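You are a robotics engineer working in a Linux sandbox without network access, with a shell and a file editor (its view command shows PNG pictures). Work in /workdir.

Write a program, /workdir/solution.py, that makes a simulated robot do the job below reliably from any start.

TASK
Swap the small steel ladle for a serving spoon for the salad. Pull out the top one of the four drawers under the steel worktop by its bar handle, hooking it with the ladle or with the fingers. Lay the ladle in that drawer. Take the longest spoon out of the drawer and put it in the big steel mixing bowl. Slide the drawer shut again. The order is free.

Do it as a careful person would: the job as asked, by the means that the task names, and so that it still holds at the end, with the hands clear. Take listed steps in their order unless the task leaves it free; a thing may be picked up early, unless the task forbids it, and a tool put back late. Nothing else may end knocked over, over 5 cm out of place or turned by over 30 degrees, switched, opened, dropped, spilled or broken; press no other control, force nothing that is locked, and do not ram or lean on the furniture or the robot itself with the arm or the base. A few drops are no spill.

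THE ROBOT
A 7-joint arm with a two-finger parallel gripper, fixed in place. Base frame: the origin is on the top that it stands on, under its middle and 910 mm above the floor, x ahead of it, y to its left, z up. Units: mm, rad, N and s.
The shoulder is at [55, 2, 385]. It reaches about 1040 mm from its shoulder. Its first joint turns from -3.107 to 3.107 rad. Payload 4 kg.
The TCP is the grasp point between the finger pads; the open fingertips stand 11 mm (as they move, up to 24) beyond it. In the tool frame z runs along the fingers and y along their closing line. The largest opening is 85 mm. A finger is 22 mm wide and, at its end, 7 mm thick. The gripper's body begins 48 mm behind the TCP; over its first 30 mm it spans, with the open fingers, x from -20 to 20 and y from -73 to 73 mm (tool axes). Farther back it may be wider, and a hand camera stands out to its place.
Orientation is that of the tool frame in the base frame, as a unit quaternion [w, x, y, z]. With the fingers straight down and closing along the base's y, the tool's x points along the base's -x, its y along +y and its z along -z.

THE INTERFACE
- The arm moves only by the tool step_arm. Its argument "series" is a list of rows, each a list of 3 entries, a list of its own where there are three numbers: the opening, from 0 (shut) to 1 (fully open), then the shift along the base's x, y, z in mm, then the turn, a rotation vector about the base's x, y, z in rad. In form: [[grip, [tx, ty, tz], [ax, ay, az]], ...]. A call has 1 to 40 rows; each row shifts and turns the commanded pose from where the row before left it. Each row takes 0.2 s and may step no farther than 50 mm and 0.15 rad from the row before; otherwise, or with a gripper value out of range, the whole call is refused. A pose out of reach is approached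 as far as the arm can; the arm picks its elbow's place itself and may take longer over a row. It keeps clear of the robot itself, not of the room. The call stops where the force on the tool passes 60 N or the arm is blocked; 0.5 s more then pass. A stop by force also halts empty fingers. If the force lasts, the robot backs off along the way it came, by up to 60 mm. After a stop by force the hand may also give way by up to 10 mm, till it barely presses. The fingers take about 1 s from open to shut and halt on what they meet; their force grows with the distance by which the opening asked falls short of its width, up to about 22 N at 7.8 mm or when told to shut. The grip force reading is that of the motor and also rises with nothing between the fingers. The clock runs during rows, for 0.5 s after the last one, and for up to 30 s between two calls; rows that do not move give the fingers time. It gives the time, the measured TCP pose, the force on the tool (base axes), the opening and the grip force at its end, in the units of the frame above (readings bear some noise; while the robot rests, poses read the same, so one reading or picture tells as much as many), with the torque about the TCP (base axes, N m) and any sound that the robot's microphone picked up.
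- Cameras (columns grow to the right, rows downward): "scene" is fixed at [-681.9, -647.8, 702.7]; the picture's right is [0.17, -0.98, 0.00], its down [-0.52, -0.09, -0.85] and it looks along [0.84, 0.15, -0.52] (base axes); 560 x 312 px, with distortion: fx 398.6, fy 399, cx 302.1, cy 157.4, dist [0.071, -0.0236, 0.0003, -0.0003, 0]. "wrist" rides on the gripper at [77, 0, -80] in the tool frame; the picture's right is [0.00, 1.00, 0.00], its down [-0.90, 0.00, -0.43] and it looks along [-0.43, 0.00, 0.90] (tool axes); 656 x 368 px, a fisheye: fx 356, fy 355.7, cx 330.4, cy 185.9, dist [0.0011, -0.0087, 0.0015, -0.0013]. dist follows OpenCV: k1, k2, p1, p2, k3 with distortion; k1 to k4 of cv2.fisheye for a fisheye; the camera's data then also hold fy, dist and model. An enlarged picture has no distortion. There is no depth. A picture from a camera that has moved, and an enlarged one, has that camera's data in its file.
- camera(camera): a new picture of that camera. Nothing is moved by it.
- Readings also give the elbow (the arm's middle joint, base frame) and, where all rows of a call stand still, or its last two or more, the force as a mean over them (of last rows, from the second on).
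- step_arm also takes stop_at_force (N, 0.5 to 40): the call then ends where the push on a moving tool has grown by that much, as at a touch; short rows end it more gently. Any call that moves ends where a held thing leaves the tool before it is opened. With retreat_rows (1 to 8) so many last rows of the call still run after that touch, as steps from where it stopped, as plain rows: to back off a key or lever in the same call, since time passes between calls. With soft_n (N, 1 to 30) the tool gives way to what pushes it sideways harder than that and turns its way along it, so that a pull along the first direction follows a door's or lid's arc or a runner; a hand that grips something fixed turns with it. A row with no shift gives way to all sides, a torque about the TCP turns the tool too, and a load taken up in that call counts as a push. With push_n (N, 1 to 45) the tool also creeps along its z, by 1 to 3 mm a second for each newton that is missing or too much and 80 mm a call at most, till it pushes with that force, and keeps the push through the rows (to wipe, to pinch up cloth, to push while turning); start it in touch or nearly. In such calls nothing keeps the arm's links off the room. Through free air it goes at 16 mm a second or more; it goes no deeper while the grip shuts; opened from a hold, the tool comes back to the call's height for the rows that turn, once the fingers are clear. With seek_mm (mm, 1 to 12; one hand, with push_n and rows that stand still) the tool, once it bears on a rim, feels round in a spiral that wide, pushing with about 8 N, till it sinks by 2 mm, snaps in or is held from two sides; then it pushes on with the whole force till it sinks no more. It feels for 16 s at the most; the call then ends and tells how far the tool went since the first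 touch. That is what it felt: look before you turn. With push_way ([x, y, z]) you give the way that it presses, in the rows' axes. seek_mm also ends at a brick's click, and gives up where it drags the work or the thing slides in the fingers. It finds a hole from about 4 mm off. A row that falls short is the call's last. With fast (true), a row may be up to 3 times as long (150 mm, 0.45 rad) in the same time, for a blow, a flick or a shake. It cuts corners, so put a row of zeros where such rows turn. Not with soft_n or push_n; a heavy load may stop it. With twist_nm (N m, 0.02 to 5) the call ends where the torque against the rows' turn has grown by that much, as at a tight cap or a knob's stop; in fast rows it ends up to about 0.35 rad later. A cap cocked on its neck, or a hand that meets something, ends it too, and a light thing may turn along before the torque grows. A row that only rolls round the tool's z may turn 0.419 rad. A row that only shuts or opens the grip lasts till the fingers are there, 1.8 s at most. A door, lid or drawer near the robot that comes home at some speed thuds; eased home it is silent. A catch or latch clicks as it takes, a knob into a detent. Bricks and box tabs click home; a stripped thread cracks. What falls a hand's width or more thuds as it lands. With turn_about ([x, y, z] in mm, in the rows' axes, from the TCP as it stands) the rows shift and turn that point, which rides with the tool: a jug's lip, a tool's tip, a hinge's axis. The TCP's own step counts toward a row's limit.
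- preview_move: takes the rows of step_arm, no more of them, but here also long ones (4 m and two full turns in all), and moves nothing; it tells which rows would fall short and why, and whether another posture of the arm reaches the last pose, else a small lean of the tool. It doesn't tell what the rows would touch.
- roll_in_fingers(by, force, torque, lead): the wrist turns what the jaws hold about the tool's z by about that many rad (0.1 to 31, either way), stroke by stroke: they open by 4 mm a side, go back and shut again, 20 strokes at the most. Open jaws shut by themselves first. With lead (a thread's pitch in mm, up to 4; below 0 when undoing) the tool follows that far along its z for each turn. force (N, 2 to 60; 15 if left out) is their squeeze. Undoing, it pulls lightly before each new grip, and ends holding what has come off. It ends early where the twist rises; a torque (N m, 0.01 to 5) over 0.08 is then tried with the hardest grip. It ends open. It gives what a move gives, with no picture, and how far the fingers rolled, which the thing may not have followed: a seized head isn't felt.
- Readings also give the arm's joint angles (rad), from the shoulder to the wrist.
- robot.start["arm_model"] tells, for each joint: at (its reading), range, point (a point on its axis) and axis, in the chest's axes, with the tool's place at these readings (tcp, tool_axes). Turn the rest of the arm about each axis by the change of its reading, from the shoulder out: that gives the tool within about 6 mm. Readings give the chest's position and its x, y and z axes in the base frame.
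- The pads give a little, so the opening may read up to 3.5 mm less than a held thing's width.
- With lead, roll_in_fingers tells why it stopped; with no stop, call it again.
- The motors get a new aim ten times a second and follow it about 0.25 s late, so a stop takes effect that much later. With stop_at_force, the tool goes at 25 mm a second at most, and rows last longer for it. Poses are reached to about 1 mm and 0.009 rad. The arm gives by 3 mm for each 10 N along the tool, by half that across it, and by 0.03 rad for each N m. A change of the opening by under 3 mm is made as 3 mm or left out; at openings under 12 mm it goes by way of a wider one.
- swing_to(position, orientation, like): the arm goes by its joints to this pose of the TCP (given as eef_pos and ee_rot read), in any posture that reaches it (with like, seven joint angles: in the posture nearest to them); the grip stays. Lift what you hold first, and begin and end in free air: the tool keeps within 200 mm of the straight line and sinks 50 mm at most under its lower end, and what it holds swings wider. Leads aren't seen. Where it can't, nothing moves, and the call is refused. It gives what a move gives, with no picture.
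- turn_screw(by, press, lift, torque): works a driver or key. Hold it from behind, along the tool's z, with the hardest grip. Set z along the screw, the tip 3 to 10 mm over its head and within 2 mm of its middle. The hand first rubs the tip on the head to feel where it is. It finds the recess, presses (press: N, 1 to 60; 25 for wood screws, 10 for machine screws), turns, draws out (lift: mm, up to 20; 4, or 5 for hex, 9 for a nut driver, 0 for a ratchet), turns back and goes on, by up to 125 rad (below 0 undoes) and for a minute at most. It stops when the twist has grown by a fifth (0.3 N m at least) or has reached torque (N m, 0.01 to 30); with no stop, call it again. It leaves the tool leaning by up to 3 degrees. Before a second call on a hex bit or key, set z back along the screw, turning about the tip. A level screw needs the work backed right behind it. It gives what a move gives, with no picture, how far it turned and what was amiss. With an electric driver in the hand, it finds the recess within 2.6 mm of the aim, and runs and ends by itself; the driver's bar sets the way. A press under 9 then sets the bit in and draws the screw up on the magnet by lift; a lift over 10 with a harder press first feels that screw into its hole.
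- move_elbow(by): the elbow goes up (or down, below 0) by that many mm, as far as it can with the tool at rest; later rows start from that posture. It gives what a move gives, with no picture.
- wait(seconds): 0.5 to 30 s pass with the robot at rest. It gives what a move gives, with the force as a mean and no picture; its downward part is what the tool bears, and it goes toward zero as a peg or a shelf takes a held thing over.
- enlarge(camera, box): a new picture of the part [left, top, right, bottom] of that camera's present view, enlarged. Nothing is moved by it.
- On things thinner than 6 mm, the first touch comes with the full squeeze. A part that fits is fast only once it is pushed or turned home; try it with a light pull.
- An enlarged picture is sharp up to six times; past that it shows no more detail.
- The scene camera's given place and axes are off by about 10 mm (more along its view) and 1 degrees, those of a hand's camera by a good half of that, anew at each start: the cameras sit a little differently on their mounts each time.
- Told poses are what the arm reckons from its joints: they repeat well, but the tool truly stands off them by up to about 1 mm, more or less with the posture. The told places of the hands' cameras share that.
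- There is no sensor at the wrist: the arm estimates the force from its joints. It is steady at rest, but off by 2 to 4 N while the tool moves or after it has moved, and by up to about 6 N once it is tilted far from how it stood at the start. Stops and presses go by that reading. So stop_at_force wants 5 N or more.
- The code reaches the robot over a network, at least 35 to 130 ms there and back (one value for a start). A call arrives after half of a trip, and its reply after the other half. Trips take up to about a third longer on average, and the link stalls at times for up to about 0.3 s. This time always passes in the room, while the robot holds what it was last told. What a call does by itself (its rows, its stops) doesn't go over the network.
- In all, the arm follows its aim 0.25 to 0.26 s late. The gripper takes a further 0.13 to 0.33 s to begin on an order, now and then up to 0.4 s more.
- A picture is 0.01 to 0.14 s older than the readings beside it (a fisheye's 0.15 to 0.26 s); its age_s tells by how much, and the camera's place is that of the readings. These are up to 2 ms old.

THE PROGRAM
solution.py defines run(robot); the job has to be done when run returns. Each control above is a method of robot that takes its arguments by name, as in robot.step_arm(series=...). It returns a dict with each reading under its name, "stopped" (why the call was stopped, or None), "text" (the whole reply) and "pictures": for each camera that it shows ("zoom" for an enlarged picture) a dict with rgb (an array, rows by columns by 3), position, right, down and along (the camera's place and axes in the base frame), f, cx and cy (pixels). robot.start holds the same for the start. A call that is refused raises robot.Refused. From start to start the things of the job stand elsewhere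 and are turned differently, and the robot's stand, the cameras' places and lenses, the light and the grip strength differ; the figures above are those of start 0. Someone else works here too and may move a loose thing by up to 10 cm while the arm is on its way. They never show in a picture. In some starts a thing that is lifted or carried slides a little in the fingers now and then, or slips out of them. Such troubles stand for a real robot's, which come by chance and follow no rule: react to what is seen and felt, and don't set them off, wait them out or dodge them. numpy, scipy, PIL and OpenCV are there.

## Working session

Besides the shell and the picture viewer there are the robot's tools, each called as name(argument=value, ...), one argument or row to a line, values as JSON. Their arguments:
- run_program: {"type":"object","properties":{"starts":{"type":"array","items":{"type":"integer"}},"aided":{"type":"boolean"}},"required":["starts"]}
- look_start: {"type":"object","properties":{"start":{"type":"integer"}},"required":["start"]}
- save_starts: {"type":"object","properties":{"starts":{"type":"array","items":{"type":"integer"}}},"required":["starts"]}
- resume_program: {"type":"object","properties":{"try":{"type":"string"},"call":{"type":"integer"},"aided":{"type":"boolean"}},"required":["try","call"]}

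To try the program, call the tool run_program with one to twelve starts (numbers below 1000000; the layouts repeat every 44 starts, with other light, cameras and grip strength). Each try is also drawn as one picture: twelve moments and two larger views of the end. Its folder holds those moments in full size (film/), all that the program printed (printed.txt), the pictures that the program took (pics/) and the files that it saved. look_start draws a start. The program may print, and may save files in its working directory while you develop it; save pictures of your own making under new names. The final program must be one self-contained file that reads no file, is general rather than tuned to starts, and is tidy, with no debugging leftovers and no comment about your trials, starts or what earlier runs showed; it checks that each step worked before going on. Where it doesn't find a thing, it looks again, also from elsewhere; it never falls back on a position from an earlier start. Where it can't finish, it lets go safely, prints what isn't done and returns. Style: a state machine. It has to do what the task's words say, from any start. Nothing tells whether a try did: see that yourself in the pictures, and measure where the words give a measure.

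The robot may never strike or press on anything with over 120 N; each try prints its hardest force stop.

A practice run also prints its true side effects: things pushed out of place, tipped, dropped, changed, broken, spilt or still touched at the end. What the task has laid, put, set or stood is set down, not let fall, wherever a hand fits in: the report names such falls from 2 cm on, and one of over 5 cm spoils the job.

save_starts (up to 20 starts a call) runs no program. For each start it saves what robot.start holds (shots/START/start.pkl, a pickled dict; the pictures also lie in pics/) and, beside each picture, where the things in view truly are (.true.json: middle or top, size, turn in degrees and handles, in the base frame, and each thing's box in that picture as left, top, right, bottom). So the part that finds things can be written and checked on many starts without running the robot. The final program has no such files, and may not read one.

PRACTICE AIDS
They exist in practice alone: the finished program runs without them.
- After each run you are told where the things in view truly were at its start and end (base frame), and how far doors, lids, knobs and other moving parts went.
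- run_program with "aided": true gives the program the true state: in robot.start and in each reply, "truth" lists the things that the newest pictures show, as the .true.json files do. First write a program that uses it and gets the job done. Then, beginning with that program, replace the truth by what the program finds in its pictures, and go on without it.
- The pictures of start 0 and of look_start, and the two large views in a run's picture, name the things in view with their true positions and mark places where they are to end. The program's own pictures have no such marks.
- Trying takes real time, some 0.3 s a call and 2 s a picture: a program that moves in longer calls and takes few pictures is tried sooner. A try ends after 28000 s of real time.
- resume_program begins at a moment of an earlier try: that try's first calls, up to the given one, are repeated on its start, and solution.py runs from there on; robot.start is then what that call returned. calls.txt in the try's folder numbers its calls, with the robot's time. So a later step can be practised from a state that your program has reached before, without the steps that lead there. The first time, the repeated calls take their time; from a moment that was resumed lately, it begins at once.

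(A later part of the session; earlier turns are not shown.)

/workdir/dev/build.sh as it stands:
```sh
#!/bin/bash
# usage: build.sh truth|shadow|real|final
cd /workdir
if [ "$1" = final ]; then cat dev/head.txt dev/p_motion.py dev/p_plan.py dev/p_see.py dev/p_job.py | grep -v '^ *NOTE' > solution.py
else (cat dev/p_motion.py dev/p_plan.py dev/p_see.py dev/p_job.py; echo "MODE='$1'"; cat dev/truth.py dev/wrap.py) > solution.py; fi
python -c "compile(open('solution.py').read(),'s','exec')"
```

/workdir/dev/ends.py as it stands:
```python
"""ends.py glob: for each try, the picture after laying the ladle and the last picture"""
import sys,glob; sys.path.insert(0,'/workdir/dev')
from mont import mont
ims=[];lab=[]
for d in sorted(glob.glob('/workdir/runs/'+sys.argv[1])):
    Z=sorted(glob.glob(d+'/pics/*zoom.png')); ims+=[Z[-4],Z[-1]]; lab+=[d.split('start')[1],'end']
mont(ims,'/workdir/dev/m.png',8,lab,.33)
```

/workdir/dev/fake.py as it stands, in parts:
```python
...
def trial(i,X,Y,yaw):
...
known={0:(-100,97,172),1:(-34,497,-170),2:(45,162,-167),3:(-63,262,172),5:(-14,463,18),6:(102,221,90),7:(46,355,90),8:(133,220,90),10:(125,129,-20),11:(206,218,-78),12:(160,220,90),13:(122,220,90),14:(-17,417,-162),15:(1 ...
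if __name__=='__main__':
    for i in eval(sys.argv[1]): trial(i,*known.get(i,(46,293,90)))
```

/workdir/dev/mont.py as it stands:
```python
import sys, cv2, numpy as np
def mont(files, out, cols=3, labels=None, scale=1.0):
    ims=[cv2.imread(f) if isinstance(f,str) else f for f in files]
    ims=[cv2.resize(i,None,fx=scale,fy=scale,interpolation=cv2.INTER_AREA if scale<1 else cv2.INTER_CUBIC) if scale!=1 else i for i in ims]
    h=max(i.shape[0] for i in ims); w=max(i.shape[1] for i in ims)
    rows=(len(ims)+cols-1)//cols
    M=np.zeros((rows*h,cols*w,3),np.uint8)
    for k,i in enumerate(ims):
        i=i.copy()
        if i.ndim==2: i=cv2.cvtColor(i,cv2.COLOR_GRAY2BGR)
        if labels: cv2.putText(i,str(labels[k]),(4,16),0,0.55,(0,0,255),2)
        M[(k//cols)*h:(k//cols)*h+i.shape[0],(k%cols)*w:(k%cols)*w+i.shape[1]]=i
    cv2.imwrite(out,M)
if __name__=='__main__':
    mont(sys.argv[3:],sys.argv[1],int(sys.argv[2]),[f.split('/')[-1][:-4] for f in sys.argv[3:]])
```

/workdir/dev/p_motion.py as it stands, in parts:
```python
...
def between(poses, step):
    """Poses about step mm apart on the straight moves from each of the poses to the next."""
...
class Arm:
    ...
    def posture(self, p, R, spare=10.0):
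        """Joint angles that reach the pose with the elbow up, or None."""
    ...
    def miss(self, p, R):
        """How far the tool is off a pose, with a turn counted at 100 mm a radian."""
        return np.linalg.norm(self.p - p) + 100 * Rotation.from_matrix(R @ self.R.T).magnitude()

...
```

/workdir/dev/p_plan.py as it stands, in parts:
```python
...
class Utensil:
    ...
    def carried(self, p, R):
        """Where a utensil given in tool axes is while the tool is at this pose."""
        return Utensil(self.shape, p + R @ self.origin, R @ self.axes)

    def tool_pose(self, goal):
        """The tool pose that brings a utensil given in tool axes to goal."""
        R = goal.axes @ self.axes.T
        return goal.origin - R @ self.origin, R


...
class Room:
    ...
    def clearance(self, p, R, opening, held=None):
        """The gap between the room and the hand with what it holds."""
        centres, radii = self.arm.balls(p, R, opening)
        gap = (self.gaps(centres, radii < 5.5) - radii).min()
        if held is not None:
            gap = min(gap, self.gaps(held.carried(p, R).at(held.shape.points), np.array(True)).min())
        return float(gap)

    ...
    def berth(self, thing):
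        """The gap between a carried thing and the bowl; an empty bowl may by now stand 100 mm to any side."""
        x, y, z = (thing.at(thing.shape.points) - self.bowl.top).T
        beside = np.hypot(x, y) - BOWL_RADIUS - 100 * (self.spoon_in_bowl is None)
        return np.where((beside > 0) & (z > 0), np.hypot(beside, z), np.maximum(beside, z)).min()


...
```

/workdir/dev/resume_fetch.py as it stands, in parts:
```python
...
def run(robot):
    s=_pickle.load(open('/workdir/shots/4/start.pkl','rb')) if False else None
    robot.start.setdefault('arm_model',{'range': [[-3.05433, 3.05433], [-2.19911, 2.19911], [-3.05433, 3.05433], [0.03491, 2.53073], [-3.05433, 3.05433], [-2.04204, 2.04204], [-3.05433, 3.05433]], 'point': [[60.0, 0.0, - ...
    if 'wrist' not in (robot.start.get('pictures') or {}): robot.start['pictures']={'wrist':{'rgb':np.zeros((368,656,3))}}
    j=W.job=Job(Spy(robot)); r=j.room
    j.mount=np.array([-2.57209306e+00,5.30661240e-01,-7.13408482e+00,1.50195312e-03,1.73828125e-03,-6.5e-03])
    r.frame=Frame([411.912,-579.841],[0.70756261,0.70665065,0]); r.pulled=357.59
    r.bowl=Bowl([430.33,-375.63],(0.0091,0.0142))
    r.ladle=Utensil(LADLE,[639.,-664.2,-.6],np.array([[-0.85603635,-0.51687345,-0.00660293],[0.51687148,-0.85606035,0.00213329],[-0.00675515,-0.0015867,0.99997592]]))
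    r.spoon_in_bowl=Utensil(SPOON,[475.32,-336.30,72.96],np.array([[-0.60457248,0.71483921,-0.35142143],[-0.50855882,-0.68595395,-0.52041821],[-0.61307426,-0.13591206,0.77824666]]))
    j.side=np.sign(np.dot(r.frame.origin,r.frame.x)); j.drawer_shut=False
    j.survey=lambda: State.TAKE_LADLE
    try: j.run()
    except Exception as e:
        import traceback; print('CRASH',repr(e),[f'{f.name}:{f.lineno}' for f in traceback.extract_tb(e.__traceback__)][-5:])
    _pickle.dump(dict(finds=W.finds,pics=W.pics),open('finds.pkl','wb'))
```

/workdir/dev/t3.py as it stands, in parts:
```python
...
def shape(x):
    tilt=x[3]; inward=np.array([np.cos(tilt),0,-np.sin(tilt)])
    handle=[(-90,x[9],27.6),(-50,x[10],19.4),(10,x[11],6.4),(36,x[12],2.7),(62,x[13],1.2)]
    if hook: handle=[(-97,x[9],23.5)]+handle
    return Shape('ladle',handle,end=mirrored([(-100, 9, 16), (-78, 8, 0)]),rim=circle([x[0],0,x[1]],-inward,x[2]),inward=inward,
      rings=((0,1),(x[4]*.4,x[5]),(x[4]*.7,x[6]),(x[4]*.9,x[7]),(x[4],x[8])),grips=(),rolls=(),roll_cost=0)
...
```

```bash
cd /workdir; export OMP_NUM_THREADS=1
cat > dev/fake2.py <<'EOF'
import sys
src=open('/workdir/dev/fake.py').read().replace("if __name__=='__main__'","if False")
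exec(src)
_pr=plan_route
def plan_route(arm,room,p,R,held=None):
    r=_pr(arm,room,p,R,held)
    if held is not None and r is not None and arm.miss(r[0],arm.R)<8:
        ac=[arm.tool_pose(j) for j in np.linspace(arm.joints,arm.posture(r[1],R,spare=2),16)]
        b=min(room.berth(held.carried(*q)) for q in ac)
        c=min(room.clearance(*q,arm.opening,held) for q in between([(r[1],R),(p,R)],15))
        arm.robot.notes.append(f"{held.shape.name} z{arm.p[2]:.0f}>{r[1][2]:.0f}>{p[2]:.0f} in{np.hypot(*(r[1]-p)[:2]):.0f} berth{b:.0f} down{c:.0f}")
    return r
for i in eval(sys.argv[1]): trial(i,*known.get(i,(46,293,90)))
EOF
(timeout 560 python dev/fake2.py "range(0,44,2)" > /tmp/f0.txt 2>&1 &) ; timeout 560 python dev/fake2.py "range(1,44,2)" > /tmp/f1.txt 2>&1; sleep 10; cat /tmp/f0.txt /tmp/f1.txt | sort -n | cut -c1-260
```

```text
0 ['Done.'] ['spoon z340>270>237 in0 berth64 down86', 'ladle z110>130>130 in0 berth236 down187'] 1066 10
1 ['Done.'] ['spoon z270>270>236 in0 berth65 down86', 'ladle z200>200>130 in0 berth168 down203'] 1095 12
2 ['Done.'] ['spoon z340>340>241 in0 berth130 down80', 'ladle z110>130>130 in0 berth182 down208'] 1092 6
3 ['Done.'] ['spoon z270>270>240 in0 berth61 down80', 'ladle z200>200>130 in0 berth62 down160'] 1070 7
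4 ['Done.'] ['spoon z270>270>241 in0 berth60 down72', 'ladle z110>130>130 in0 berth122 down146'] 991 6
5 ['Done.'] [('drag', [-135.0, 18.0, -124.0], [0.0, 0.6, -0.8], [0.4, -0.7, -0.6]), ('drag', [-87.0, 10.0, -123.0], [-0.0, 0.6, -0.8], [0.5, -0.7, -0.5]), 'spoon z340>340>272 in0 berth93 down81', 'ladle z110>130>130 in0 berth146 down200'] 1165 24
6 ['Done.'] ['spoon z340>340>241 in0 berth123 down36', 'ladle z200>200>130 in0 berth252 down198'] 1191 8
7 ['Done.'] ['spoon z270>270>240 in0 berth61 down81', 'ladle z130>130>130 in0 berth210 down235'] 1112 7
8 ['Done.'] ['spoon z340>340>243 in0 berth106 down83', 'ladle z200>130>130 in0 berth170 down172'] 1040 7
9 ['Done.'] ['spoon z340>340>242 in0 berth130 down77', 'ladle z130>130>130 in0 berth215 down183'] 1059 7
10 ['Done.'] ['spoon z340>340>265 in0 berth107 down81', 'ladle z130>130>130 in0 berth102 down160'] 1122 7
11 ['Done.'] ['spoon z340>340>265 in25 berth106 down81', 'ladle z200>200>130 in0 berth79 down189'] 1104 8
12 ['Done.'] ['spoon z270>270>241 in0 berth61 down81', 'ladle z110>130>130 in0 berth143 down210'] 1159 7
13 ['Done.'] ['spoon z340>340>241 in0 berth130 down73', 'ladle z110>130>130 in0 berth131 down187'] 1026 7
14 ['Done.'] ['spoon z270>270>242 in0 berth58 down81', 'ladle z270>200>130 in0 berth90 down185'] 1128 8
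15 ['Done.'] ['spoon z270>270>240 in0 berth61 down33', 'ladle z110>130>130 in0 berth72 down208'] 1085 7
16 ['Done.'] ['spoon z340>340>242 in0 berth130 down32', 'ladle z110>130>130 in0 berth309 down185'] 1090 7
17 ['Done.'] ['spoon z340>340>242 in0 berth130 down29', 'ladle z110>130>130 in0 berth194 down210'] 1063 7
18 ['Done.'] ['spoon z270>270>241 in0 berth60 down72', 'ladle z110>130>130 in0 berth101 down116'] 988 6
19 ['Done.'] ['spoon z270>270>240 in0 berth61 down81', 'ladle z200>130>130 in0 berth68 down191'] 1024 8
20 ['Done.'] ['spoon z340>340>241 in25 berth111 down103', 'ladle z200>200>130 in0 berth78 down158'] 1003 9
21 ['Done.'] ['spoon z270>270>241 in0 berth61 down80', 'ladle z110>130>130 in0 berth348 down231', 'lay_ladle', [0.24, 1.45, 0.0, 1.18, -0.97, 0.26, 1.46]] 990 7
22 ['Done.'] ['spoon z410>410>234 in50 berth200 down44', 'ladle z110>130>130 in0 berth224 down176'] 982 8
23 ['Done.'] ['spoon z340>340>242 in0 berth130 down70', 'ladle z110>130>130 in0 berth247 down183'] 1056 8
24 ['Done.'] ['spoon z340>340>243 in0 berth129 down81', 'ladle z270>200>130 in0 berth92 down134'] 1015 9
25 ['Done.'] ['spoon z410>340>242 in0 berth130 down37', 'ladle z110>130>130 in0 berth355 down225'] 1118 8
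26 ['Done.'] ['spoon z340>340>242 in0 berth129 down83', 'ladle z110>130>130 in0 berth221 down198'] 1136 8
27 ['Done.'] ['spoon z340>270>240 in0 berth61 down83', 'ladle z110>130>130 in0 berth128 down154'] 1041 7
28 ['Done.'] ['spoon z340>270>241 in0 berth61 down81', 'ladle z410>200>130 in50 berth75 down76'] 1108 10
29 ['Done.'] ['spoon z270>270>233 in0 berth69 down81', 'take_ladle', [-0.07, 1.2, 0.0, 1.18, -1.95, 0.26, -0.32], 'ladle z200>130>130 in0 berth183 down142'] 1188 8
30 ['Done.'] ['spoon z270>270>232 in0 berth69 down81', 'ladle z110>130>130 in0 berth99 down161'] 1084 9
31 ['Done.'] ['spoon z270>270>240 in0 berth61 down81', 'ladle z110>130>130 in0 berth71 down210'] 990 7
32 ['Done.'] ['spoon z340>340>242 in0 berth129 down76', 'ladle z200>130>130 in0 berth144 down166'] 1032 8
33 ['Done.'] ['spoon z340>340>242 in0 berth130 down86', 'ladle z110>130>130 in0 berth226 down211'] 1014 6
34 ['Done.'] ['spoon z270>270>241 in0 berth60 down50', 'ladle z110>130>130 in0 berth236 down187'] 1040 6
35 ['Done.'] ['spoon z340>270>240 in0 berth61 down30', 'ladle z110>130>130 in0 berth192 down210'] 1164 7
36 ['Done.'] ['spoon z340>270>240 in0 berth61 down80', 'ladle z200>130>130 in0 berth66 down183'] 1084 6
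37 ['Done.'] ['spoon z340>340>255 in0 berth117 down80', 'ladle z200>200>130 in0 berth179 down180'] 1079 8
38 ['Done.'] ['spoon z340>340>242 in0 berth130 down30', 'ladle z110>130>130 in0 berth219 down182'] 1039 5
39 ['Done.'] ['spoon z270>270>240 in0 berth61 down73', 'ladle z200>130>130 in0 berth92 down152'] 1164 7
40 ['Done.'] ['spoon z270>270>240 in0 berth61 down80', 'ladle z110>130>130 in0 berth168 down157'] 1072 6
41 ['Done.'] ['spoon z270>270>241 in0 berth60 down83', 'ladle z110>130>130 in0 berth184 down185'] 1031 7
42 ['Done.'] ['spoon z270>270>240 in0 berth61 down70', 'ladle z110>130>130 in0 berth132 down208'] 1121 6
43 ['Done.'] ['spoon z270>270>241 in0 berth60 down63', 'ladle z110>130>130 in0 berth289 down208'] 1022 6
```

```bash
cd /workdir; export OMP_NUM_THREADS=1; cat dev/slips.py; timeout 200 python dev/slips.py 2>&1 | tail -40 | cut -c1-200; ls runs | tail -5; ls runs/$(ls runs | grep 038 | grep 1021); grep -n "" runs/038_start1021/calls.txt | sed -n 78,100p | cut -c1-220
```

```text
import glob,re,sys,os
rows=[]
for d in sorted(glob.glob('/workdir/runs/*')):
    if not os.path.exists(d+'/spy.txt') or int(os.path.basename(d)[:3])<int(sys.argv[1]): continue
    L=open(d+'/spy.txt').read().split('\n'); out=[]
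    for i,l in enumerate(L):
        m=re.match(r"(\d+) (take_spoon|take_ladle) step_arm \{'n': 1, 'd': \[0, 0, 0\], 'g': 0.0\} -> t([\d.]+) (\[.*?\]) .* o([\d.]+)",l)
        if not m or not 1<float(m[5])<25: continue
        res='ok'; t0=float(m[3]); p0=eval(m[4]); op=[float(m[5])]
        for k,l2 in enumerate(L[i+1:]):
            m2=re.search(r"-> t([\d.]+) (\[.*?\]) .* o([\d.]+)",l2)
            if not m2: continue
            g=re.search(r"'g': ([\d.]+)",l2)
            if g and float(g[1])>0: break
            if float(m2[3])<.8: res=f"SLIP(k{k},t{float(m2[1])-t0:.1f},dz{eval(m2[2])[2]-p0[2]:.0f})"; break
            if abs(float(m2[3])-op[-1])>.7: op.append(float(m2[3]))
        out.append(f"{m[2][5]}{'>'.join(map(str,op))}:{res}")
    rows.append((os.path.basename(d),out))
for n,o in rows:
    if any('SLIP' in x or '>' in x for x in o): print(n[:3]+n[9:],' '.join(o))
import collections
c=collections.Counter((x[0],round(float(re.match(r'.([\d.]+)',x)[1])),'SLIP' in x) for n,o in rows for x in o)
print(sorted(c.items())); print(len(rows))
Traceback (most recent call last):
  File "/workdir/dev/slips.py", line 4, in <module>
    if not os.path.exists(d+'/spy.txt') or int(os.path.basename(d)[:3])<int(sys.argv[1]): continue
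                                                                            ~~~~~~~~^^^
IndexError: list index out of range
038_start1021
038_start1022
038_start1023
039_start1021
040_start1021
calls.txt
film
film.png
pics
printed.txt
solution.py
78:78 174.7 s enlarge
79:79 182.2 s swing_to
80:80 183.3 s wait
81:81 183.4 s enlarge
82:82 188.4 s swing_to
83:83 190.0 s step_arm
84:84 191.6 s step_arm
85:85 195.2 s step_arm
86:86 196.4 s step_arm
87:87 197.6 s step_arm
88:88 199.0 s step_arm
89:89 201.0 s step_arm
90:90 204.4 s step_arm
91:91 206.2 s step_arm
92:92 210.5 s swing_to
93:93 214.8 s swing_to
94:94 218.9 s swing_to
95:95 220.0 s wait
96:96 220.1 s camera
97:97 222.7 s swing_to
98:98 223.8 s wait
99:99 223.9 s enlarge
100:100 236.8 s swing_to
```

```bash
cd /workdir; export OMP_NUM_THREADS=1; timeout 200 python dev/slips.py 15 2>&1 | tail -40 | cut -c1-200; cat runs/039_start1021/printed.txt runs/040_start1021/printed.txt | cut -c1-300
```

```text
02068 s2.4:ok l12.4:SLIP(k2,t5.8,dz88)
02087 s9.5:ok l12.5:SLIP(k3,t8.7,dz-23) l12.5:SLIP(k1,t4.0,dz181)
021102 s9.2:ok l14.8:SLIP(k3,t9.1,dz-111)
021104 s9.8:ok l14.8:SLIP(k3,t9.5,dz-50) l3.9:ok
022109 s10.1:ok l14.8:SLIP(k3,t7.9,dz5)
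022120 s9.4>2.4:ok l14.3:ok l14.7:ok l14.0:ok
022121 s9.5:ok l14.8:SLIP(k1,t3.7,dz84) l14.8:ok
024161 s8.0:SLIP(k1,t3.9,dz142) l4.1:ok
025141 s9.7>2.4:ok l3.5:ok
025153 s9.7:ok l14.7>3.5:ok
025172 s9.6:ok l14.3>3.9:ok l3.6:SLIP(k1,t3.5,dz79) l3.6:ok
026205 s7.9>3.1:ok l4.0:ok
026221 s9.6>2.3:ok l14.9:ok
026225 s13.2:ok l14.9:SLIP(k0,t1.9,dz34) l15.9:ok
027310 s9.8:ok l14.4:SLIP(k1,t3.2,dz85) l16.0:ok
030330 s8.5>3.2:ok l14.4:SLIP(k4,t10.0,dz-111) l5.2>6.5>3.6:ok
030334 s9.7:SLIP(k1,t3.4,dz127) s13.3:SLIP(k0,t1.5,dz35) l15.8:SLIP(k4,t10.5,dz-22) l14.4:ok
030335 s9.9:ok l14.9:SLIP(k1,t3.3,dz82) l4.0:SLIP(k0,t1.8,dz34) l3.7:ok
030401 s12.8:SLIP(k1,t4.0,dz48) s9.6:ok l14.4:ok
031325 s13.1:ok s8.7:ok s14.7:SLIP(k3,t11.7,dz357)
031340 s8.8:SLIP(k1,t4.5,dz234) s2.4:ok
032334 s10.8>2.9:ok l14.4:ok
033440 s3.1:SLIP(k1,t4.1,dz166) s3.1:ok l14.9:ok
033443 s9.7:SLIP(k0,t1.8,dz34) s12.8:ok l14.7:ok
033449 s9.2>2.4:ok l14.4:ok
033469 s7.9>3.1:ok l18.0>15.1:ok
033470 s8.4:SLIP(k0,t1.3,dz30) s3.2>2.4:ok l14.4:SLIP(k4,t10.2,dz-51) l3.6:ok
034504 s7.9>3.2:ok l14.4:ok
035489 s12.8:SLIP(k1,t3.7,dz39) s8.4:ok l14.4:SLIP(k0,t1.4,dz31) l15.6:ok
035513 s8.0>3.2:ok l4.1:ok
[(('l', 4, False), 26), (('l', 4, True), 2), (('l', 5, False), 1), (('l', 12, False), 5), (('l', 12, True), 3), (('l', 14, False), 30), (('l', 14, True), 4), (('l', 15, False), 39), (('l', 15, True), 
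125
[253.2, -392.3, 174.1] [-0.24, 0.967, -0.068, 0.059] 2.6 [-1.3, 0.87, 0.01, 1.44, -0.29, 1.27, 1.31] [142.1, -309.9, 658.0]
scene serving spoon [268.0, -392.0, 160.0] 175.0 65
scene steel mixing bowl [204.0, -226.0, 63.0] 38.0 0
wrist serving spoon [268.0, -392.0, 160.0] 175.0 65
wrist steel mixing bowl [204.0, -226.0, 63.0] 38.0 0
[231.0, -198.8, 242.6] [-0.329, 0.797, 0.42, 0.282] 2.6 [-1.32, 0.73, -0.01, 1.84, -0.37, 1.42, 2.5] [124.0, -271.9, 700.2]
scene serving spoon [244.0, -183.0, 241.0] -126.0 81
scene steel mixing bowl [262.0, -105.0, 75.0] 57.0 20
wrist serving spoon [244.0, -183.0, 241.0] -126.0 81
wrist steel mixing bowl [262.0, -105.0, 75.0] 57.0 20
```

```bash
cd /workdir; dev/build.sh final; awk 'length>120' solution.py; cp solution.py dev/final_041.py; wc -l solution.py; python dev/ends.py '038_*'
```

```text
1723 solution.py
```

View /workdir/dev/m.png

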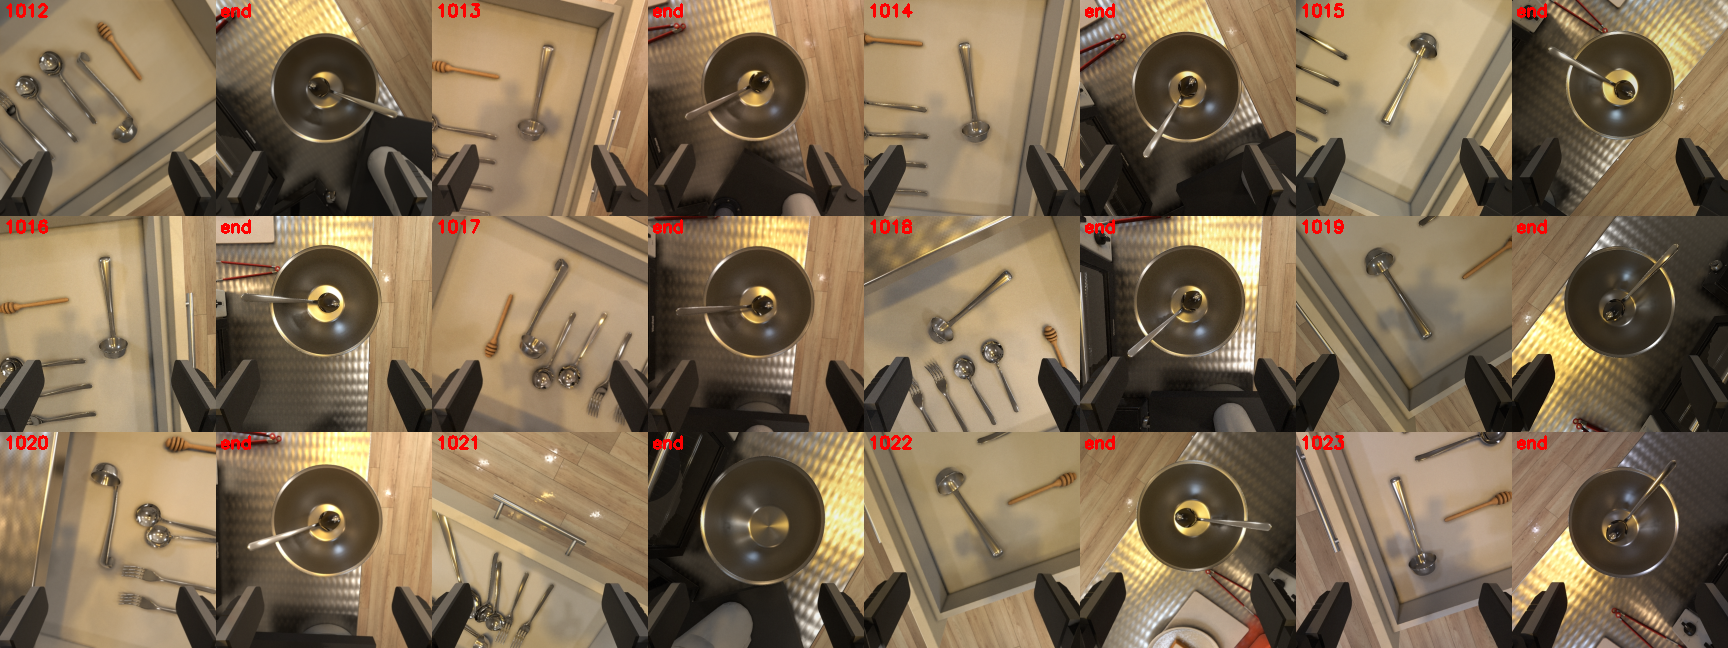

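run_program(
  starts=[1021,1024,1025,1026,1027,1028,1029,1030,1031,1032,1033,1034],
)

```text
start 1021: the program ran to its end; ended at 405 s after 184 calls; force stops 0; side effects: none; picture: runs/041_start1021/film.png
truly, at the start (base frame, mm): top drawer middle [479.0, -370.0, -131.0], slid to 0.0 (shut 0.0, open 475.0); sauce ladle middle [572.0, -636.0, 30.0], turned -75.0 degrees; steel mixing bowl middle [204.0, -226.0, 63.0], turned 38.0 degrees; toaster oven door middle [381.0, 25.0, 143.0], turned to -0.0 degrees (shut 0.0, open 88.0); toaster oven temperature dial middle [526.0, -141.0, 192.0], turned to 0.0 degrees (shut 0.0, open 270.0)
truly, at the end (base frame, mm): top drawer middle [479.0, -370.0, -131.0], slid to 0.0 (shut 0.0, open 475.0); serving spoon middle [236.0, -170.0, 86.0], turned -119.0 degrees; steel mixing bowl middle [204.0, -226.0, 63.0], turned 38.0 degrees; toaster oven door middle [381.0, 25.0, 143.0], turned to -0.0 degrees (shut 0.0, open 88.0); toaster oven temperature dial middle [526.0, -141.0, 192.0], turned to 0.0 degrees (shut 0.0, open 270.0)
truly, parts that move: top drawer slides from 0 (shut) to 475 (open) mm: 0 at the start, 0 to 382.2 on the way, 0 at the end; toaster oven door turns from 0 (shut) to 88 (open) degrees: -0 at the start, -0 to -0 on the way, -0 at the end; toaster oven temperature dial turns from 0 (shut) to 270 (open) degrees: 0 at the start, 0 to 0 on the way, 0 at the end; toaster oven timer dial turns from 0 (shut) to 270 (open) degrees: 0 at the start, 0 to 0 on the way, 0 at the end; second drawer slides from 0 (shut) to 475 (open) mm: 0 at the start, 0 to 0 on the way, 0 at the end; third drawer slides from 0 (shut) to 475 (open) mm: 0 at the start, 0 to 0 on the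 way, 0 at the end; induction hob heat dial turns from 210 (shut) to 0 (open) degrees: 210 at the start, 210 to 210 on the way, 210 at the end
TAKE_LADLE: the fingers met something on their way down
Done.

start 1024: the program ran to its end; ended at 355 s after 162 calls; force stops 0; side effects: none; picture: runs/041_start1024/film.png
truly, at the start (base frame, mm): top drawer middle [550.0, -127.0, -131.0], slid to 0.0 (shut 0.0, open 475.0); sauce ladle middle [454.0, -46.0, 30.0], turned -118.0 degrees; steel mixing bowl middle [832.0, -25.0, 63.0], turned -86.0 degrees
truly, at the end (base frame, mm): top drawer middle [550.0, -127.0, -131.0], slid to 0.0 (shut 0.0, open 475.0); serving spoon middle [878.0, -62.0, 84.0], turned 140.0 degrees; steel mixing bowl middle [832.0, -25.0, 63.0], turned -86.0 degrees; toaster oven temperature dial middle [678.0, -323.0, 192.0], turned to 0.0 degrees (shut 0.0, open 270.0); toaster oven door middle [899.0, -337.0, 143.0], turned to -0.0 degrees (shut 0.0, open 88.0); toaster oven timer dial middle [678.0, -323.0, 94.0], turned to 0.0 degrees (shut 0.0, open 270.0)
truly, parts that move: top drawer slides from 0 (shut) to 475 (open) mm: 0 at the start, 0 to 464.3 on the way, 0 at the end; toaster oven temperature dial turns from 0 (shut) to 270 (open) degrees: 0 at the start, 0 to 0 on the way, 0 at the end; toaster oven timer dial turns from 0 (shut) to 270 (open) degrees: 0 at the start, 0 to 0 on the way, 0 at the end; toaster oven door turns from 0 (shut) to 88 (open) degrees: -0 at the start, -0 to -0 on the way, -0 at the end; second drawer slides from 0 (shut) to 475 (open) mm: 0 at the start, 0 to 0 on the way, 0 at the end; third drawer slides from 0 (shut) to 475 (open) mm: 0 at the start, 0 to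 0 on the way, 0 at the end; induction hob heat dial turns from 210 (shut) to 0 (open) degrees: 210 at the start, 210 to 210 on the way, 210 at the end
Done.

start 1025: the program ran to its end; ended at 331 s after 154 calls; force stops 0; side effects: none; picture: runs/041_start1025/film.png
truly, at the start (base frame, mm): top drawer middle [650.0, 127.0, -131.0], slid to 0.0 (shut 0.0, open 475.0); sauce ladle middle [857.0, -19.0, 30.0], turned 25.0 degrees; steel mixing bowl middle [520.0, 40.0, 63.0], turned 0.0 degrees; toaster oven temperature dial middle [522.0, 323.0, 192.0], turned to 0.0 degrees (shut 0.0, open 270.0); toaster oven timer dial middle [522.0, 323.0, 94.0], turned to 0.0 degrees (shut 0.0, open 270.0); toaster oven door middle [301.0, 337.0, 143.0], turned to -0.0 degrees (shut 0.0, open 88.0); toaster oven middle [340.0, 497.0, 130.0], turned 0.0 degrees; tongs middle [600.0, 301.0, 15.0], turned 91.0 degrees
truly, at the end (base frame, mm): top drawer middle [650.0, 127.0, -131.0], slid to 0.0 (shut 0.0, open 475.0); serving spoon middle [508.0, 100.0, 85.0], turned -79.0 degrees; steel mixing bowl middle [520.0, 40.0, 63.0], turned 0.0 degrees; toaster oven temperature dial middle [522.0, 323.0, 192.0], turned to 0.0 degrees (shut 0.0, open 270.0); toaster oven timer dial middle [522.0, 323.0, 94.0], turned to 0.0 degrees (shut 0.0, open 270.0); toaster oven door middle [301.0, 337.0, 143.0], turned to -0.0 degrees (shut 0.0, open 88.0)
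truly, parts that move: top drawer slides from 0 (shut) to 475 (open) mm: 0 at the start, 0 to 455.5 on the way, 0 at the end; toaster oven temperature dial turns from 0 (shut) to 270 (open) degrees: 0 at the start, 0 to 0 on the way, 0 at the end; toaster oven timer dial turns from 0 (shut) to 270 (open) degrees: 0 at the start, 0 to 0 on the way, 0 at the end; toaster oven door turns from 0 (shut) to 88 (open) degrees: -0 at the start, -0 to -0 on the way, -0 at the end; second drawer slides from 0 (shut) to 475 (open) mm: 0 at the start, 0 to 0 on the way, 0 at the end; third drawer slides from 0 (shut) to 475 (open) mm: 0 at the start, 0 to 0 on the way, 0 at the end
Done.

start 1026: the program ran to its end; ended at 562 s after 232 calls; force stops 0; side effects: none; picture: runs/041_start1026/film.png
truly, at the start (base frame, mm): top drawer middle [550.0, -127.0, -131.0], slid to 0.0 (shut 0.0, open 475.0); sauce ladle middle [389.0, -85.0, 30.0], turned -27.0 degrees; steel mixing bowl middle [680.0, -40.0, 63.0], turned 180.0 degrees; toaster oven temperature dial middle [678.0, -323.0, 192.0], turned to 0.0 degrees (shut 0.0, open 270.0); toaster oven timer dial middle [678.0, -323.0, 94.0], turned to 0.0 degrees (shut 0.0, open 270.0); tongs middle [600.0, -301.0, 15.0], turned -89.0 degrees; honey bread middle [288.0, -299.0, 27.0]; foil sheet middle [290.0, -303.0, 18.0], its own corners [[348.0, -241.0, 19.0], [228.0, -243.0, 18.0], [230.0, -361.0, 19.0], [353.0, -363.0, 20.0]], 100% lying open; large plate middle [292.0, -299.0, 23.0], turned 180.0 degrees; turner middle [250.0, -633.0, 306.0], turned 90.0 degrees; chopping board middle [306.0, -297.0, 6.0], turned 180.0 degrees; onion middle [432.0, -504.0, 43.0], turned 180.0 degrees
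truly, at the end (base frame, mm): top drawer middle [550.0, -127.0, -131.0], slid to 0.0 (shut 0.0, open 475.0); serving spoon middle [739.0, -21.0, 85.0], turned -158.0 degrees; steel mixing bowl middle [680.0, -40.0, 63.0], turned 180.0 degrees; toaster oven temperature dial middle [678.0, -323.0, 192.0], turned to 0.0 degrees (shut 0.0, open 270.0); toaster oven timer dial middle [678.0, -323.0, 94.0], turned to 0.0 degrees (shut 0.0, open 270.0)
truly, parts that move: top drawer slides from 0 (shut) to 475 (open) mm: 0 at the start, 0 to 464.6 on the way, 0 at the end; toaster oven temperature dial turns from 0 (shut) to 270 (open) degrees: 0 at the start, 0 to 0 on the way, 0 at the end; toaster oven timer dial turns from 0 (shut) to 270 (open) degrees: 0 at the start, 0 to 0 on the way, 0 at the end; toaster oven door turns from 0 (shut) to 88 (open) degrees: -0 at the start, -0 to -0 on the way, -0 at the end; second drawer slides from 0 (shut) to 475 (open) mm: 0 at the start, 0 to 0 on the way, 0 at the end; third drawer slides from 0 (shut) to 475 (open) mm: 0 at the start, 0 to 0 on the way, 0 at the end
LAY_LADLE: the ladle has left the fingers
LAY_LADLE: the ladle has left the fingers
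Done.

start 1027: the program ran to its end; ended at 357 s after 158 calls; force stops 0; side effects: none; picture: runs/041_start1027/film.png
truly, at the start (base frame, mm): top drawer middle [550.0, -127.0, -131.0], slid to 0.0 (shut 0.0, open 475.0); sauce ladle middle [520.0, -28.0, 30.0], turned 111.0 degrees; steel mixing bowl middle [804.0, -100.0, 63.0], turned 87.0 degrees; toaster oven temperature dial middle [678.0, -323.0, 192.0], turned to 0.0 degrees (shut 0.0, open 270.0); honey bread middle [288.0, -299.0, 27.0]; large plate middle [292.0, -299.0, 23.0], turned 180.0 degrees; foil sheet middle [290.0, -303.0, 18.0], its own corners [[348.0, -241.0, 19.0], [228.0, -243.0, 18.0], [230.0, -361.0, 19.0], [353.0, -363.0, 20.0]], 100% lying open; chopping board middle [306.0, -297.0, 6.0], turned 180.0 degrees; toaster oven timer dial middle [678.0, -323.0, 94.0], turned to 0.0 degrees (shut 0.0, open 270.0); tongs middle [600.0, -301.0, 15.0], turned -89.0 degrees
truly, at the end (base frame, mm): top drawer middle [550.0, -127.0, -131.0], slid to -0.0 (shut 0.0, open 475.0); serving spoon middle [834.0, -155.0, 85.0], turned 120.0 degrees; steel mixing bowl middle [804.0, -100.0, 63.0], turned 87.0 degrees; toaster oven temperature dial middle [678.0, -323.0, 192.0], turned to 0.0 degrees (shut 0.0, open 270.0); toaster oven door middle [899.0, -337.0, 143.0], turned to -0.0 degrees (shut 0.0, open 88.0); toaster oven timer dial middle [678.0, -323.0, 94.0], turned to 0.0 degrees (shut 0.0, open 270.0)
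truly, parts that move: top drawer slides from 0 (shut) to 475 (open) mm: 0 at the start, 0 to 464.6 on the way, -0 at the end; toaster oven temperature dial turns from 0 (shut) to 270 (open) degrees: 0 at the start, 0 to 0 on the way, 0 at the end; toaster oven timer dial turns from 0 (shut) to 270 (open) degrees: 0 at the start, 0 to 0 on the way, 0 at the end; toaster oven door turns from 0 (shut) to 88 (open) degrees: -0 at the start, -0 to -0 on the way, -0 at the end; second drawer slides from 0 (shut) to 475 (open) mm: 0 at the start, 0 to 0 on the way, 0 at the end; third drawer slides from 0 (shut) to 475 (open) mm: 0 at the start, 0 to 0 on the way, 0 at the end; induction hob heat dial turns from 210 (shut) to 0 (open) degrees: 210 at the start, 210 to 210 on the way, 210 at the end
Done.

start 1028: the program ran to its end; ended at 439 s after 213 calls; force stops 0; side effects: none; picture: runs/041_start1028/film.png
truly, at the start (base frame, mm): top drawer middle [514.0, -335.0, -131.0], slid to 0.0 (shut 0.0, open 475.0); sauce ladle middle [575.0, -616.0, 30.0], turned 173.0 degrees; steel mixing bowl middle [286.0, -138.0, 63.0], turned -105.0 degrees
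truly, at the end (base frame, mm): top drawer middle [514.0, -335.0, -131.0], slid to 0.0 (shut 0.0, open 475.0); serving spoon middle [301.0, -74.0, 86.0], turned -98.0 degrees; steel mixing bowl middle [286.0, -138.0, 63.0], turned -105.0 degrees; toaster oven door middle [416.0, 61.0, 143.0], turned to -0.0 degrees (shut 0.0, open 88.0); toaster oven temperature dial middle [562.0, -105.0, 192.0], turned to 0.0 degrees (shut 0.0, open 270.0); toaster oven timer dial middle [562.0, -105.0, 94.0], turned to 0.0 degrees (shut 0.0, open 270.0)
truly, parts that move: top drawer slides from 0 (shut) to 475 (open) mm: 0 at the start, 0 to 428.9 on the way, 0 at the end; toaster oven temperature dial turns from 0 (shut) to 270 (open) degrees: 0 at the start, 0 to 0 on the way, 0 at the end; toaster oven door turns from 0 (shut) to 88 (open) degrees: -0 at the start, -0 to -0 on the way, -0 at the end; toaster oven timer dial turns from 0 (shut) to 270 (open) degrees: 0 at the start, 0 to 0 on the way, 0 at the end; second drawer slides from 0 (shut) to 475 (open) mm: 0 at the start, 0 to 0 on the way, 0 at the end; third drawer slides from 0 (shut) to 475 (open) mm: 0 at the start, 0 to 0 on the way, 0 at the end; induction hob heat dial turns from 210 (shut) to 0 (open) degrees: 210 at the start, 210 to 210 on the way, 210 at the end
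TAKE_SPOON: the spoon has left the fingers
TAKE_SPOON: the spoon has left the fingers
Done.

start 1029: the program ran to its end; ended at 331 s after 155 calls; force stops 0; side effects: none; picture: runs/041_start1029/film.png
truly, at the start (base frame, mm): top drawer middle [370.0, 479.0, -131.0], slid to 0.0 (shut 0.0, open 475.0); sauce ladle middle [588.0, 493.0, 30.0], turned 173.0 degrees; steel mixing bowl middle [228.0, 289.0, 63.0], turned -135.0 degrees
truly, at the end (base frame, mm): top drawer middle [370.0, 479.0, -131.0], slid to 0.0 (shut 0.0, open 475.0); serving spoon middle [170.0, 311.0, 85.0], turned -20.0 degrees; steel mixing bowl middle [228.0, 289.0, 63.0], turned -135.0 degrees; toaster oven temperature dial middle [141.0, 526.0, 192.0], turned to 0.0 degrees (shut 0.0, open 270.0); toaster oven door middle [-25.0, 381.0, 143.0], turned to -0.0 degrees (shut 0.0, open 88.0); toaster oven timer dial middle [141.0, 526.0, 94.0], turned to 0.0 degrees (shut 0.0, open 270.0)
truly, parts that move: top drawer slides from 0 (shut) to 475 (open) mm: 0 at the start, 0 to 468.2 on the way, 0 at the end; toaster oven temperature dial turns from 0 (shut) to 270 (open) degrees: 0 at the start, 0 to 0 on the way, 0 at the end; toaster oven timer dial turns from 0 (shut) to 270 (open) degrees: 0 at the start, 0 to 0 on the way, 0 at the end; toaster oven door turns from 0 (shut) to 88 (open) degrees: -0 at the start, -0 to -0 on the way, -0 at the end; second drawer slides from 0 (shut) to 475 (open) mm: 0 at the start, 0 to 0 on the way, 0 at the end; third drawer slides from 0 (shut) to 475 (open) mm: 0 at the start, 0 to 0 on the way, 0 at the end
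Done.

start 1030: the program ran to its end; ended at 391 s after 171 calls; force stops 0; side effects: none; picture: runs/041_start1030/film.png
truly, at the start (base frame, mm): top drawer middle [585.0, -405.0, -131.0], slid to 0.0 (shut 0.0, open 475.0); sauce ladle middle [676.0, -588.0, 30.0], turned -10.0 degrees; steel mixing bowl middle [431.0, -375.0, 63.0], turned -45.0 degrees; toaster oven temperature dial middle [632.0, -176.0, 192.0], turned to 0.0 degrees (shut 0.0, open 270.0); toaster oven door middle [487.0, -10.0, 143.0], turned to -0.0 degrees (shut 0.0, open 88.0)
truly, at the end (base frame, mm): top drawer middle [585.0, -405.0, -131.0], slid to 0.0 (shut 0.0, open 475.0); serving spoon middle [473.0, -339.0, 83.0], turned -141.0 degrees; steel mixing bowl middle [432.0, -375.0, 63.0], turned -45.0 degrees; toaster oven temperature dial middle [632.0, -176.0, 192.0], turned to 0.0 degrees (shut 0.0, open 270.0); toaster oven timer dial middle [632.0, -176.0, 94.0], turned to 0.0 degrees (shut 0.0, open 270.0); toaster oven door middle [487.0, -10.0, 143.0], turned to -0.0 degrees (shut 0.0, open 88.0)
truly, parts that move: top drawer slides from 0 (shut) to 475 (open) mm: 0 at the start, 0 to 359.6 on the way, 0 at the end; toaster oven temperature dial turns from 0 (shut) to 270 (open) degrees: 0 at the start, 0 to 0 on the way, 0 at the end; toaster oven door turns from 0 (shut) to 88 (open) degrees: -0 at the start, -0 to -0 on the way, -0 at the end; toaster oven timer dial turns from 0 (shut) to 270 (open) degrees: 0 at the start, 0 to 0 on the way, 0 at the end; second drawer slides from 0 (shut) to 475 (open) mm: 0 at the start, 0 to 0 on the way, 0 at the end; third drawer slides from 0 (shut) to 475 (open) mm: 0 at the start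, 0 to 0 on the way, 0 at the end
TAKE_LADLE: the fingers did not shut on the ladle's handle
Done.

start 1031: the program ran to its end; ended at 382 s after 177 calls; force stops 0; side effects: none; picture: runs/041_start1031/film.png
truly, at the start (base frame, mm): top drawer middle [650.0, -127.0, -131.0], slid to 0.0 (shut 0.0, open 475.0); sauce ladle middle [528.0, -73.0, 30.0], turned -40.0 degrees; steel mixing bowl middle [895.0, -19.0, 63.0], turned -167.0 degrees
truly, at the end (base frame, mm): top drawer middle [650.0, -127.0, -131.0], slid to 0.1 (shut 0.0, open 475.0); serving spoon middle [950.0, -49.0, 85.0], turned 151.0 degrees; steel mixing bowl middle [895.0, -19.0, 63.0], turned -168.0 degrees; toaster oven temperature dial middle [778.0, -323.0, 192.0], turned to 0.0 degrees (shut 0.0, open 270.0); toaster oven timer dial middle [778.0, -323.0, 94.0], turned to 0.0 degrees (shut 0.0, open 270.0); toaster oven door middle [999.0, -337.0, 143.0], turned to -0.0 degrees (shut 0.0, open 88.0)
truly, parts that move: top drawer slides from 0 (shut) to 475 (open) mm: 0 at the start, 0 to 450.9 on the way, 0.1 at the end; toaster oven temperature dial turns from 0 (shut) to 270 (open) degrees: 0 at the start, 0 to 0 on the way, 0 at the end; toaster oven timer dial turns from 0 (shut) to 270 (open) degrees: 0 at the start, 0 to 0 on the way, 0 at the end; toaster oven door turns from 0 (shut) to 88 (open) degrees: -0 at the start, -0 to -0 on the way, -0 at the end; second drawer slides from 0 (shut) to 475 (open) mm: 0 at the start, 0 to 0 on the way, 0 at the end; third drawer slides from 0 (shut) to 475 (open) mm: 0 at the start, 0 to 0 on the way, 0 at the end; induction hob heat dial turns from 210 (shut) to 0 (open) degrees: 210 at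 the start, 210 to 210 on the way, 210 at the end
TAKE_LADLE: the fingers did not shut on the ladle's handle
Done.

start 1032: the program ran to its end; ended at 317 s after 156 calls; force stops 0; side effects: none; picture: runs/041_start1032/film.png
truly, at the start (base frame, mm): top drawer middle [650.0, 77.0, -131.0], slid to 0.0 (shut 0.0, open 475.0); sauce ladle middle [792.0, 22.0, 30.0], turned -41.0 degrees; steel mixing bowl middle [520.0, -10.0, 63.0], turned 0.0 degrees; toaster oven door middle [301.0, 287.0, 143.0], turned to -0.0 degrees (shut 0.0, open 88.0)
truly, at the end (base frame, mm): top drawer middle [650.0, 77.0, -131.0], slid to 0.0 (shut 0.0, open 475.0); serving spoon middle [437.0, 19.0, 95.0], turned -22.0 degrees; steel mixing bowl middle [520.0, -10.0, 63.0], turned 0.0 degrees; toaster oven temperature dial middle [522.0, 273.0, 192.0], turned to 0.0 degrees (shut 0.0, open 270.0)
truly, parts that move: top drawer slides from 0 (shut) to 475 (open) mm: 0 at the start, 0 to 407.3 on the way, 0 at the end; toaster oven door turns from 0 (shut) to 88 (open) degrees: -0 at the start, -0 to -0 on the way, -0 at the end; toaster oven temperature dial turns from 0 (shut) to 270 (open) degrees: 0 at the start, 0 to 0 on the way, 0 at the end; toaster oven timer dial turns from 0 (shut) to 270 (open) degrees: 0 at the start, 0 to 0 on the way, 0 at the end; second drawer slides from 0 (shut) to 475 (open) mm: 0 at the start, 0 to 0 on the way, 0 at the end; third drawer slides from 0 (shut) to 475 (open) mm: 0 at the start, 0 to 0 on the way, 0 at the end
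Done.

start 1033: the program ran to its end; ended at 318 s after 152 calls; force stops 0; side effects: none; picture: runs/041_start1033/film.png
truly, at the start (base frame, mm): top drawer middle [370.0, 549.0, -131.0], slid to 0.0 (shut 0.0, open 475.0); sauce ladle middle [634.0, 602.0, 30.0], turned -142.0 degrees; steel mixing bowl middle [147.0, 279.0, 67.0], turned -68.0 degrees
truly, at the end (base frame, mm): top drawer middle [370.0, 549.0, -131.0], slid to -0.0 (shut 0.0, open 475.0); serving spoon middle [108.0, 234.0, 94.0], turned 57.0 degrees; steel mixing bowl middle [145.0, 281.0, 66.0], turned -64.0 degrees; toaster oven door middle [-25.0, 451.0, 143.0], turned to -0.0 degrees (shut 0.0, open 88.0); toaster oven temperature dial middle [141.0, 597.0, 192.0], turned to 0.0 degrees (shut 0.0, open 270.0)
truly, parts that move: top drawer slides from 0 (shut) to 475 (open) mm: 0 at the start, 0 to 467.7 on the way, -0 at the end; toaster oven temperature dial turns from 0 (shut) to 270 (open) degrees: 0 at the start, 0 to 0 on the way, 0 at the end; toaster oven door turns from 0 (shut) to 88 (open) degrees: -0 at the start, -0 to -0 on the way, -0 at the end; toaster oven timer dial turns from 0 (shut) to 270 (open) degrees: 0 at the start, 0 to 0 on the way, 0 at the end; second drawer slides from 0 (shut) to 475 (open) mm: 0 at the start, 0 to 0 on the way, 0 at the end; third drawer slides from 0 (shut) to 475 (open) mm: 0 at the start, 0 to 0 on the way, 0 at the end; induction hob heat dial turns from 210 (shut) to 0 (open) degrees: 210 at the start, 210 to 210 on the way, 210 at the end
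Done.

start 1034: the program ran to its end; ended at 381 s after 176 calls; force stops 0; side effects: none; picture: runs/041_start1034/film.png
truly, at the start (base frame, mm): top drawer middle [441.0, 549.0, -131.0], slid to 0.0 (shut 0.0, open 475.0); sauce ladle middle [561.0, 562.0, 30.0], turned 143.0 degrees; steel mixing bowl middle [240.0, 330.0, 63.0], turned -83.0 degrees
truly, at the end (base frame, mm): top drawer middle [441.0, 549.0, -131.0], slid to 0.0 (shut 0.0, open 475.0); serving spoon middle [183.0, 323.0, 84.0], turned 11.0 degrees; steel mixing bowl middle [240.0, 330.0, 63.0], turned -83.0 degrees; toaster oven door middle [45.0, 451.0, 143.0], turned to -0.0 degrees (shut 0.0, open 88.0); toaster oven temperature dial middle [211.0, 597.0, 192.0], turned to 0.0 degrees (shut 0.0, open 270.0)
truly, parts that move: top drawer slides from 0 (shut) to 475 (open) mm: 0 at the start, 0 to 394.9 on the way, 0 at the end; toaster oven temperature dial turns from 0 (shut) to 270 (open) degrees: 0 at the start, 0 to 0 on the way, 0 at the end; toaster oven door turns from 0 (shut) to 88 (open) degrees: -0 at the start, -0 to -0 on the way, -0 at the end; toaster oven timer dial turns from 0 (shut) to 270 (open) degrees: 0 at the start, 0 to 0 on the way, 0 at the end; second drawer slides from 0 (shut) to 475 (open) mm: 0 at the start, 0 to 0 on the way, 0 at the end; third drawer slides from 0 (shut) to 475 (open) mm: 0 at the start, 0 to 0 on the way, 0 at the end; induction hob heat dial turns from 210 (shut) to 0 (open) degrees: 210 at the start, 210 to 210 on the way, 210 at the end
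TAKE_LADLE: the fingers did not shut on the ladle's handle
Done.
```

```bash
cd /workdir; python dev/ends.py '041_*'
```

```text
(no output)
```

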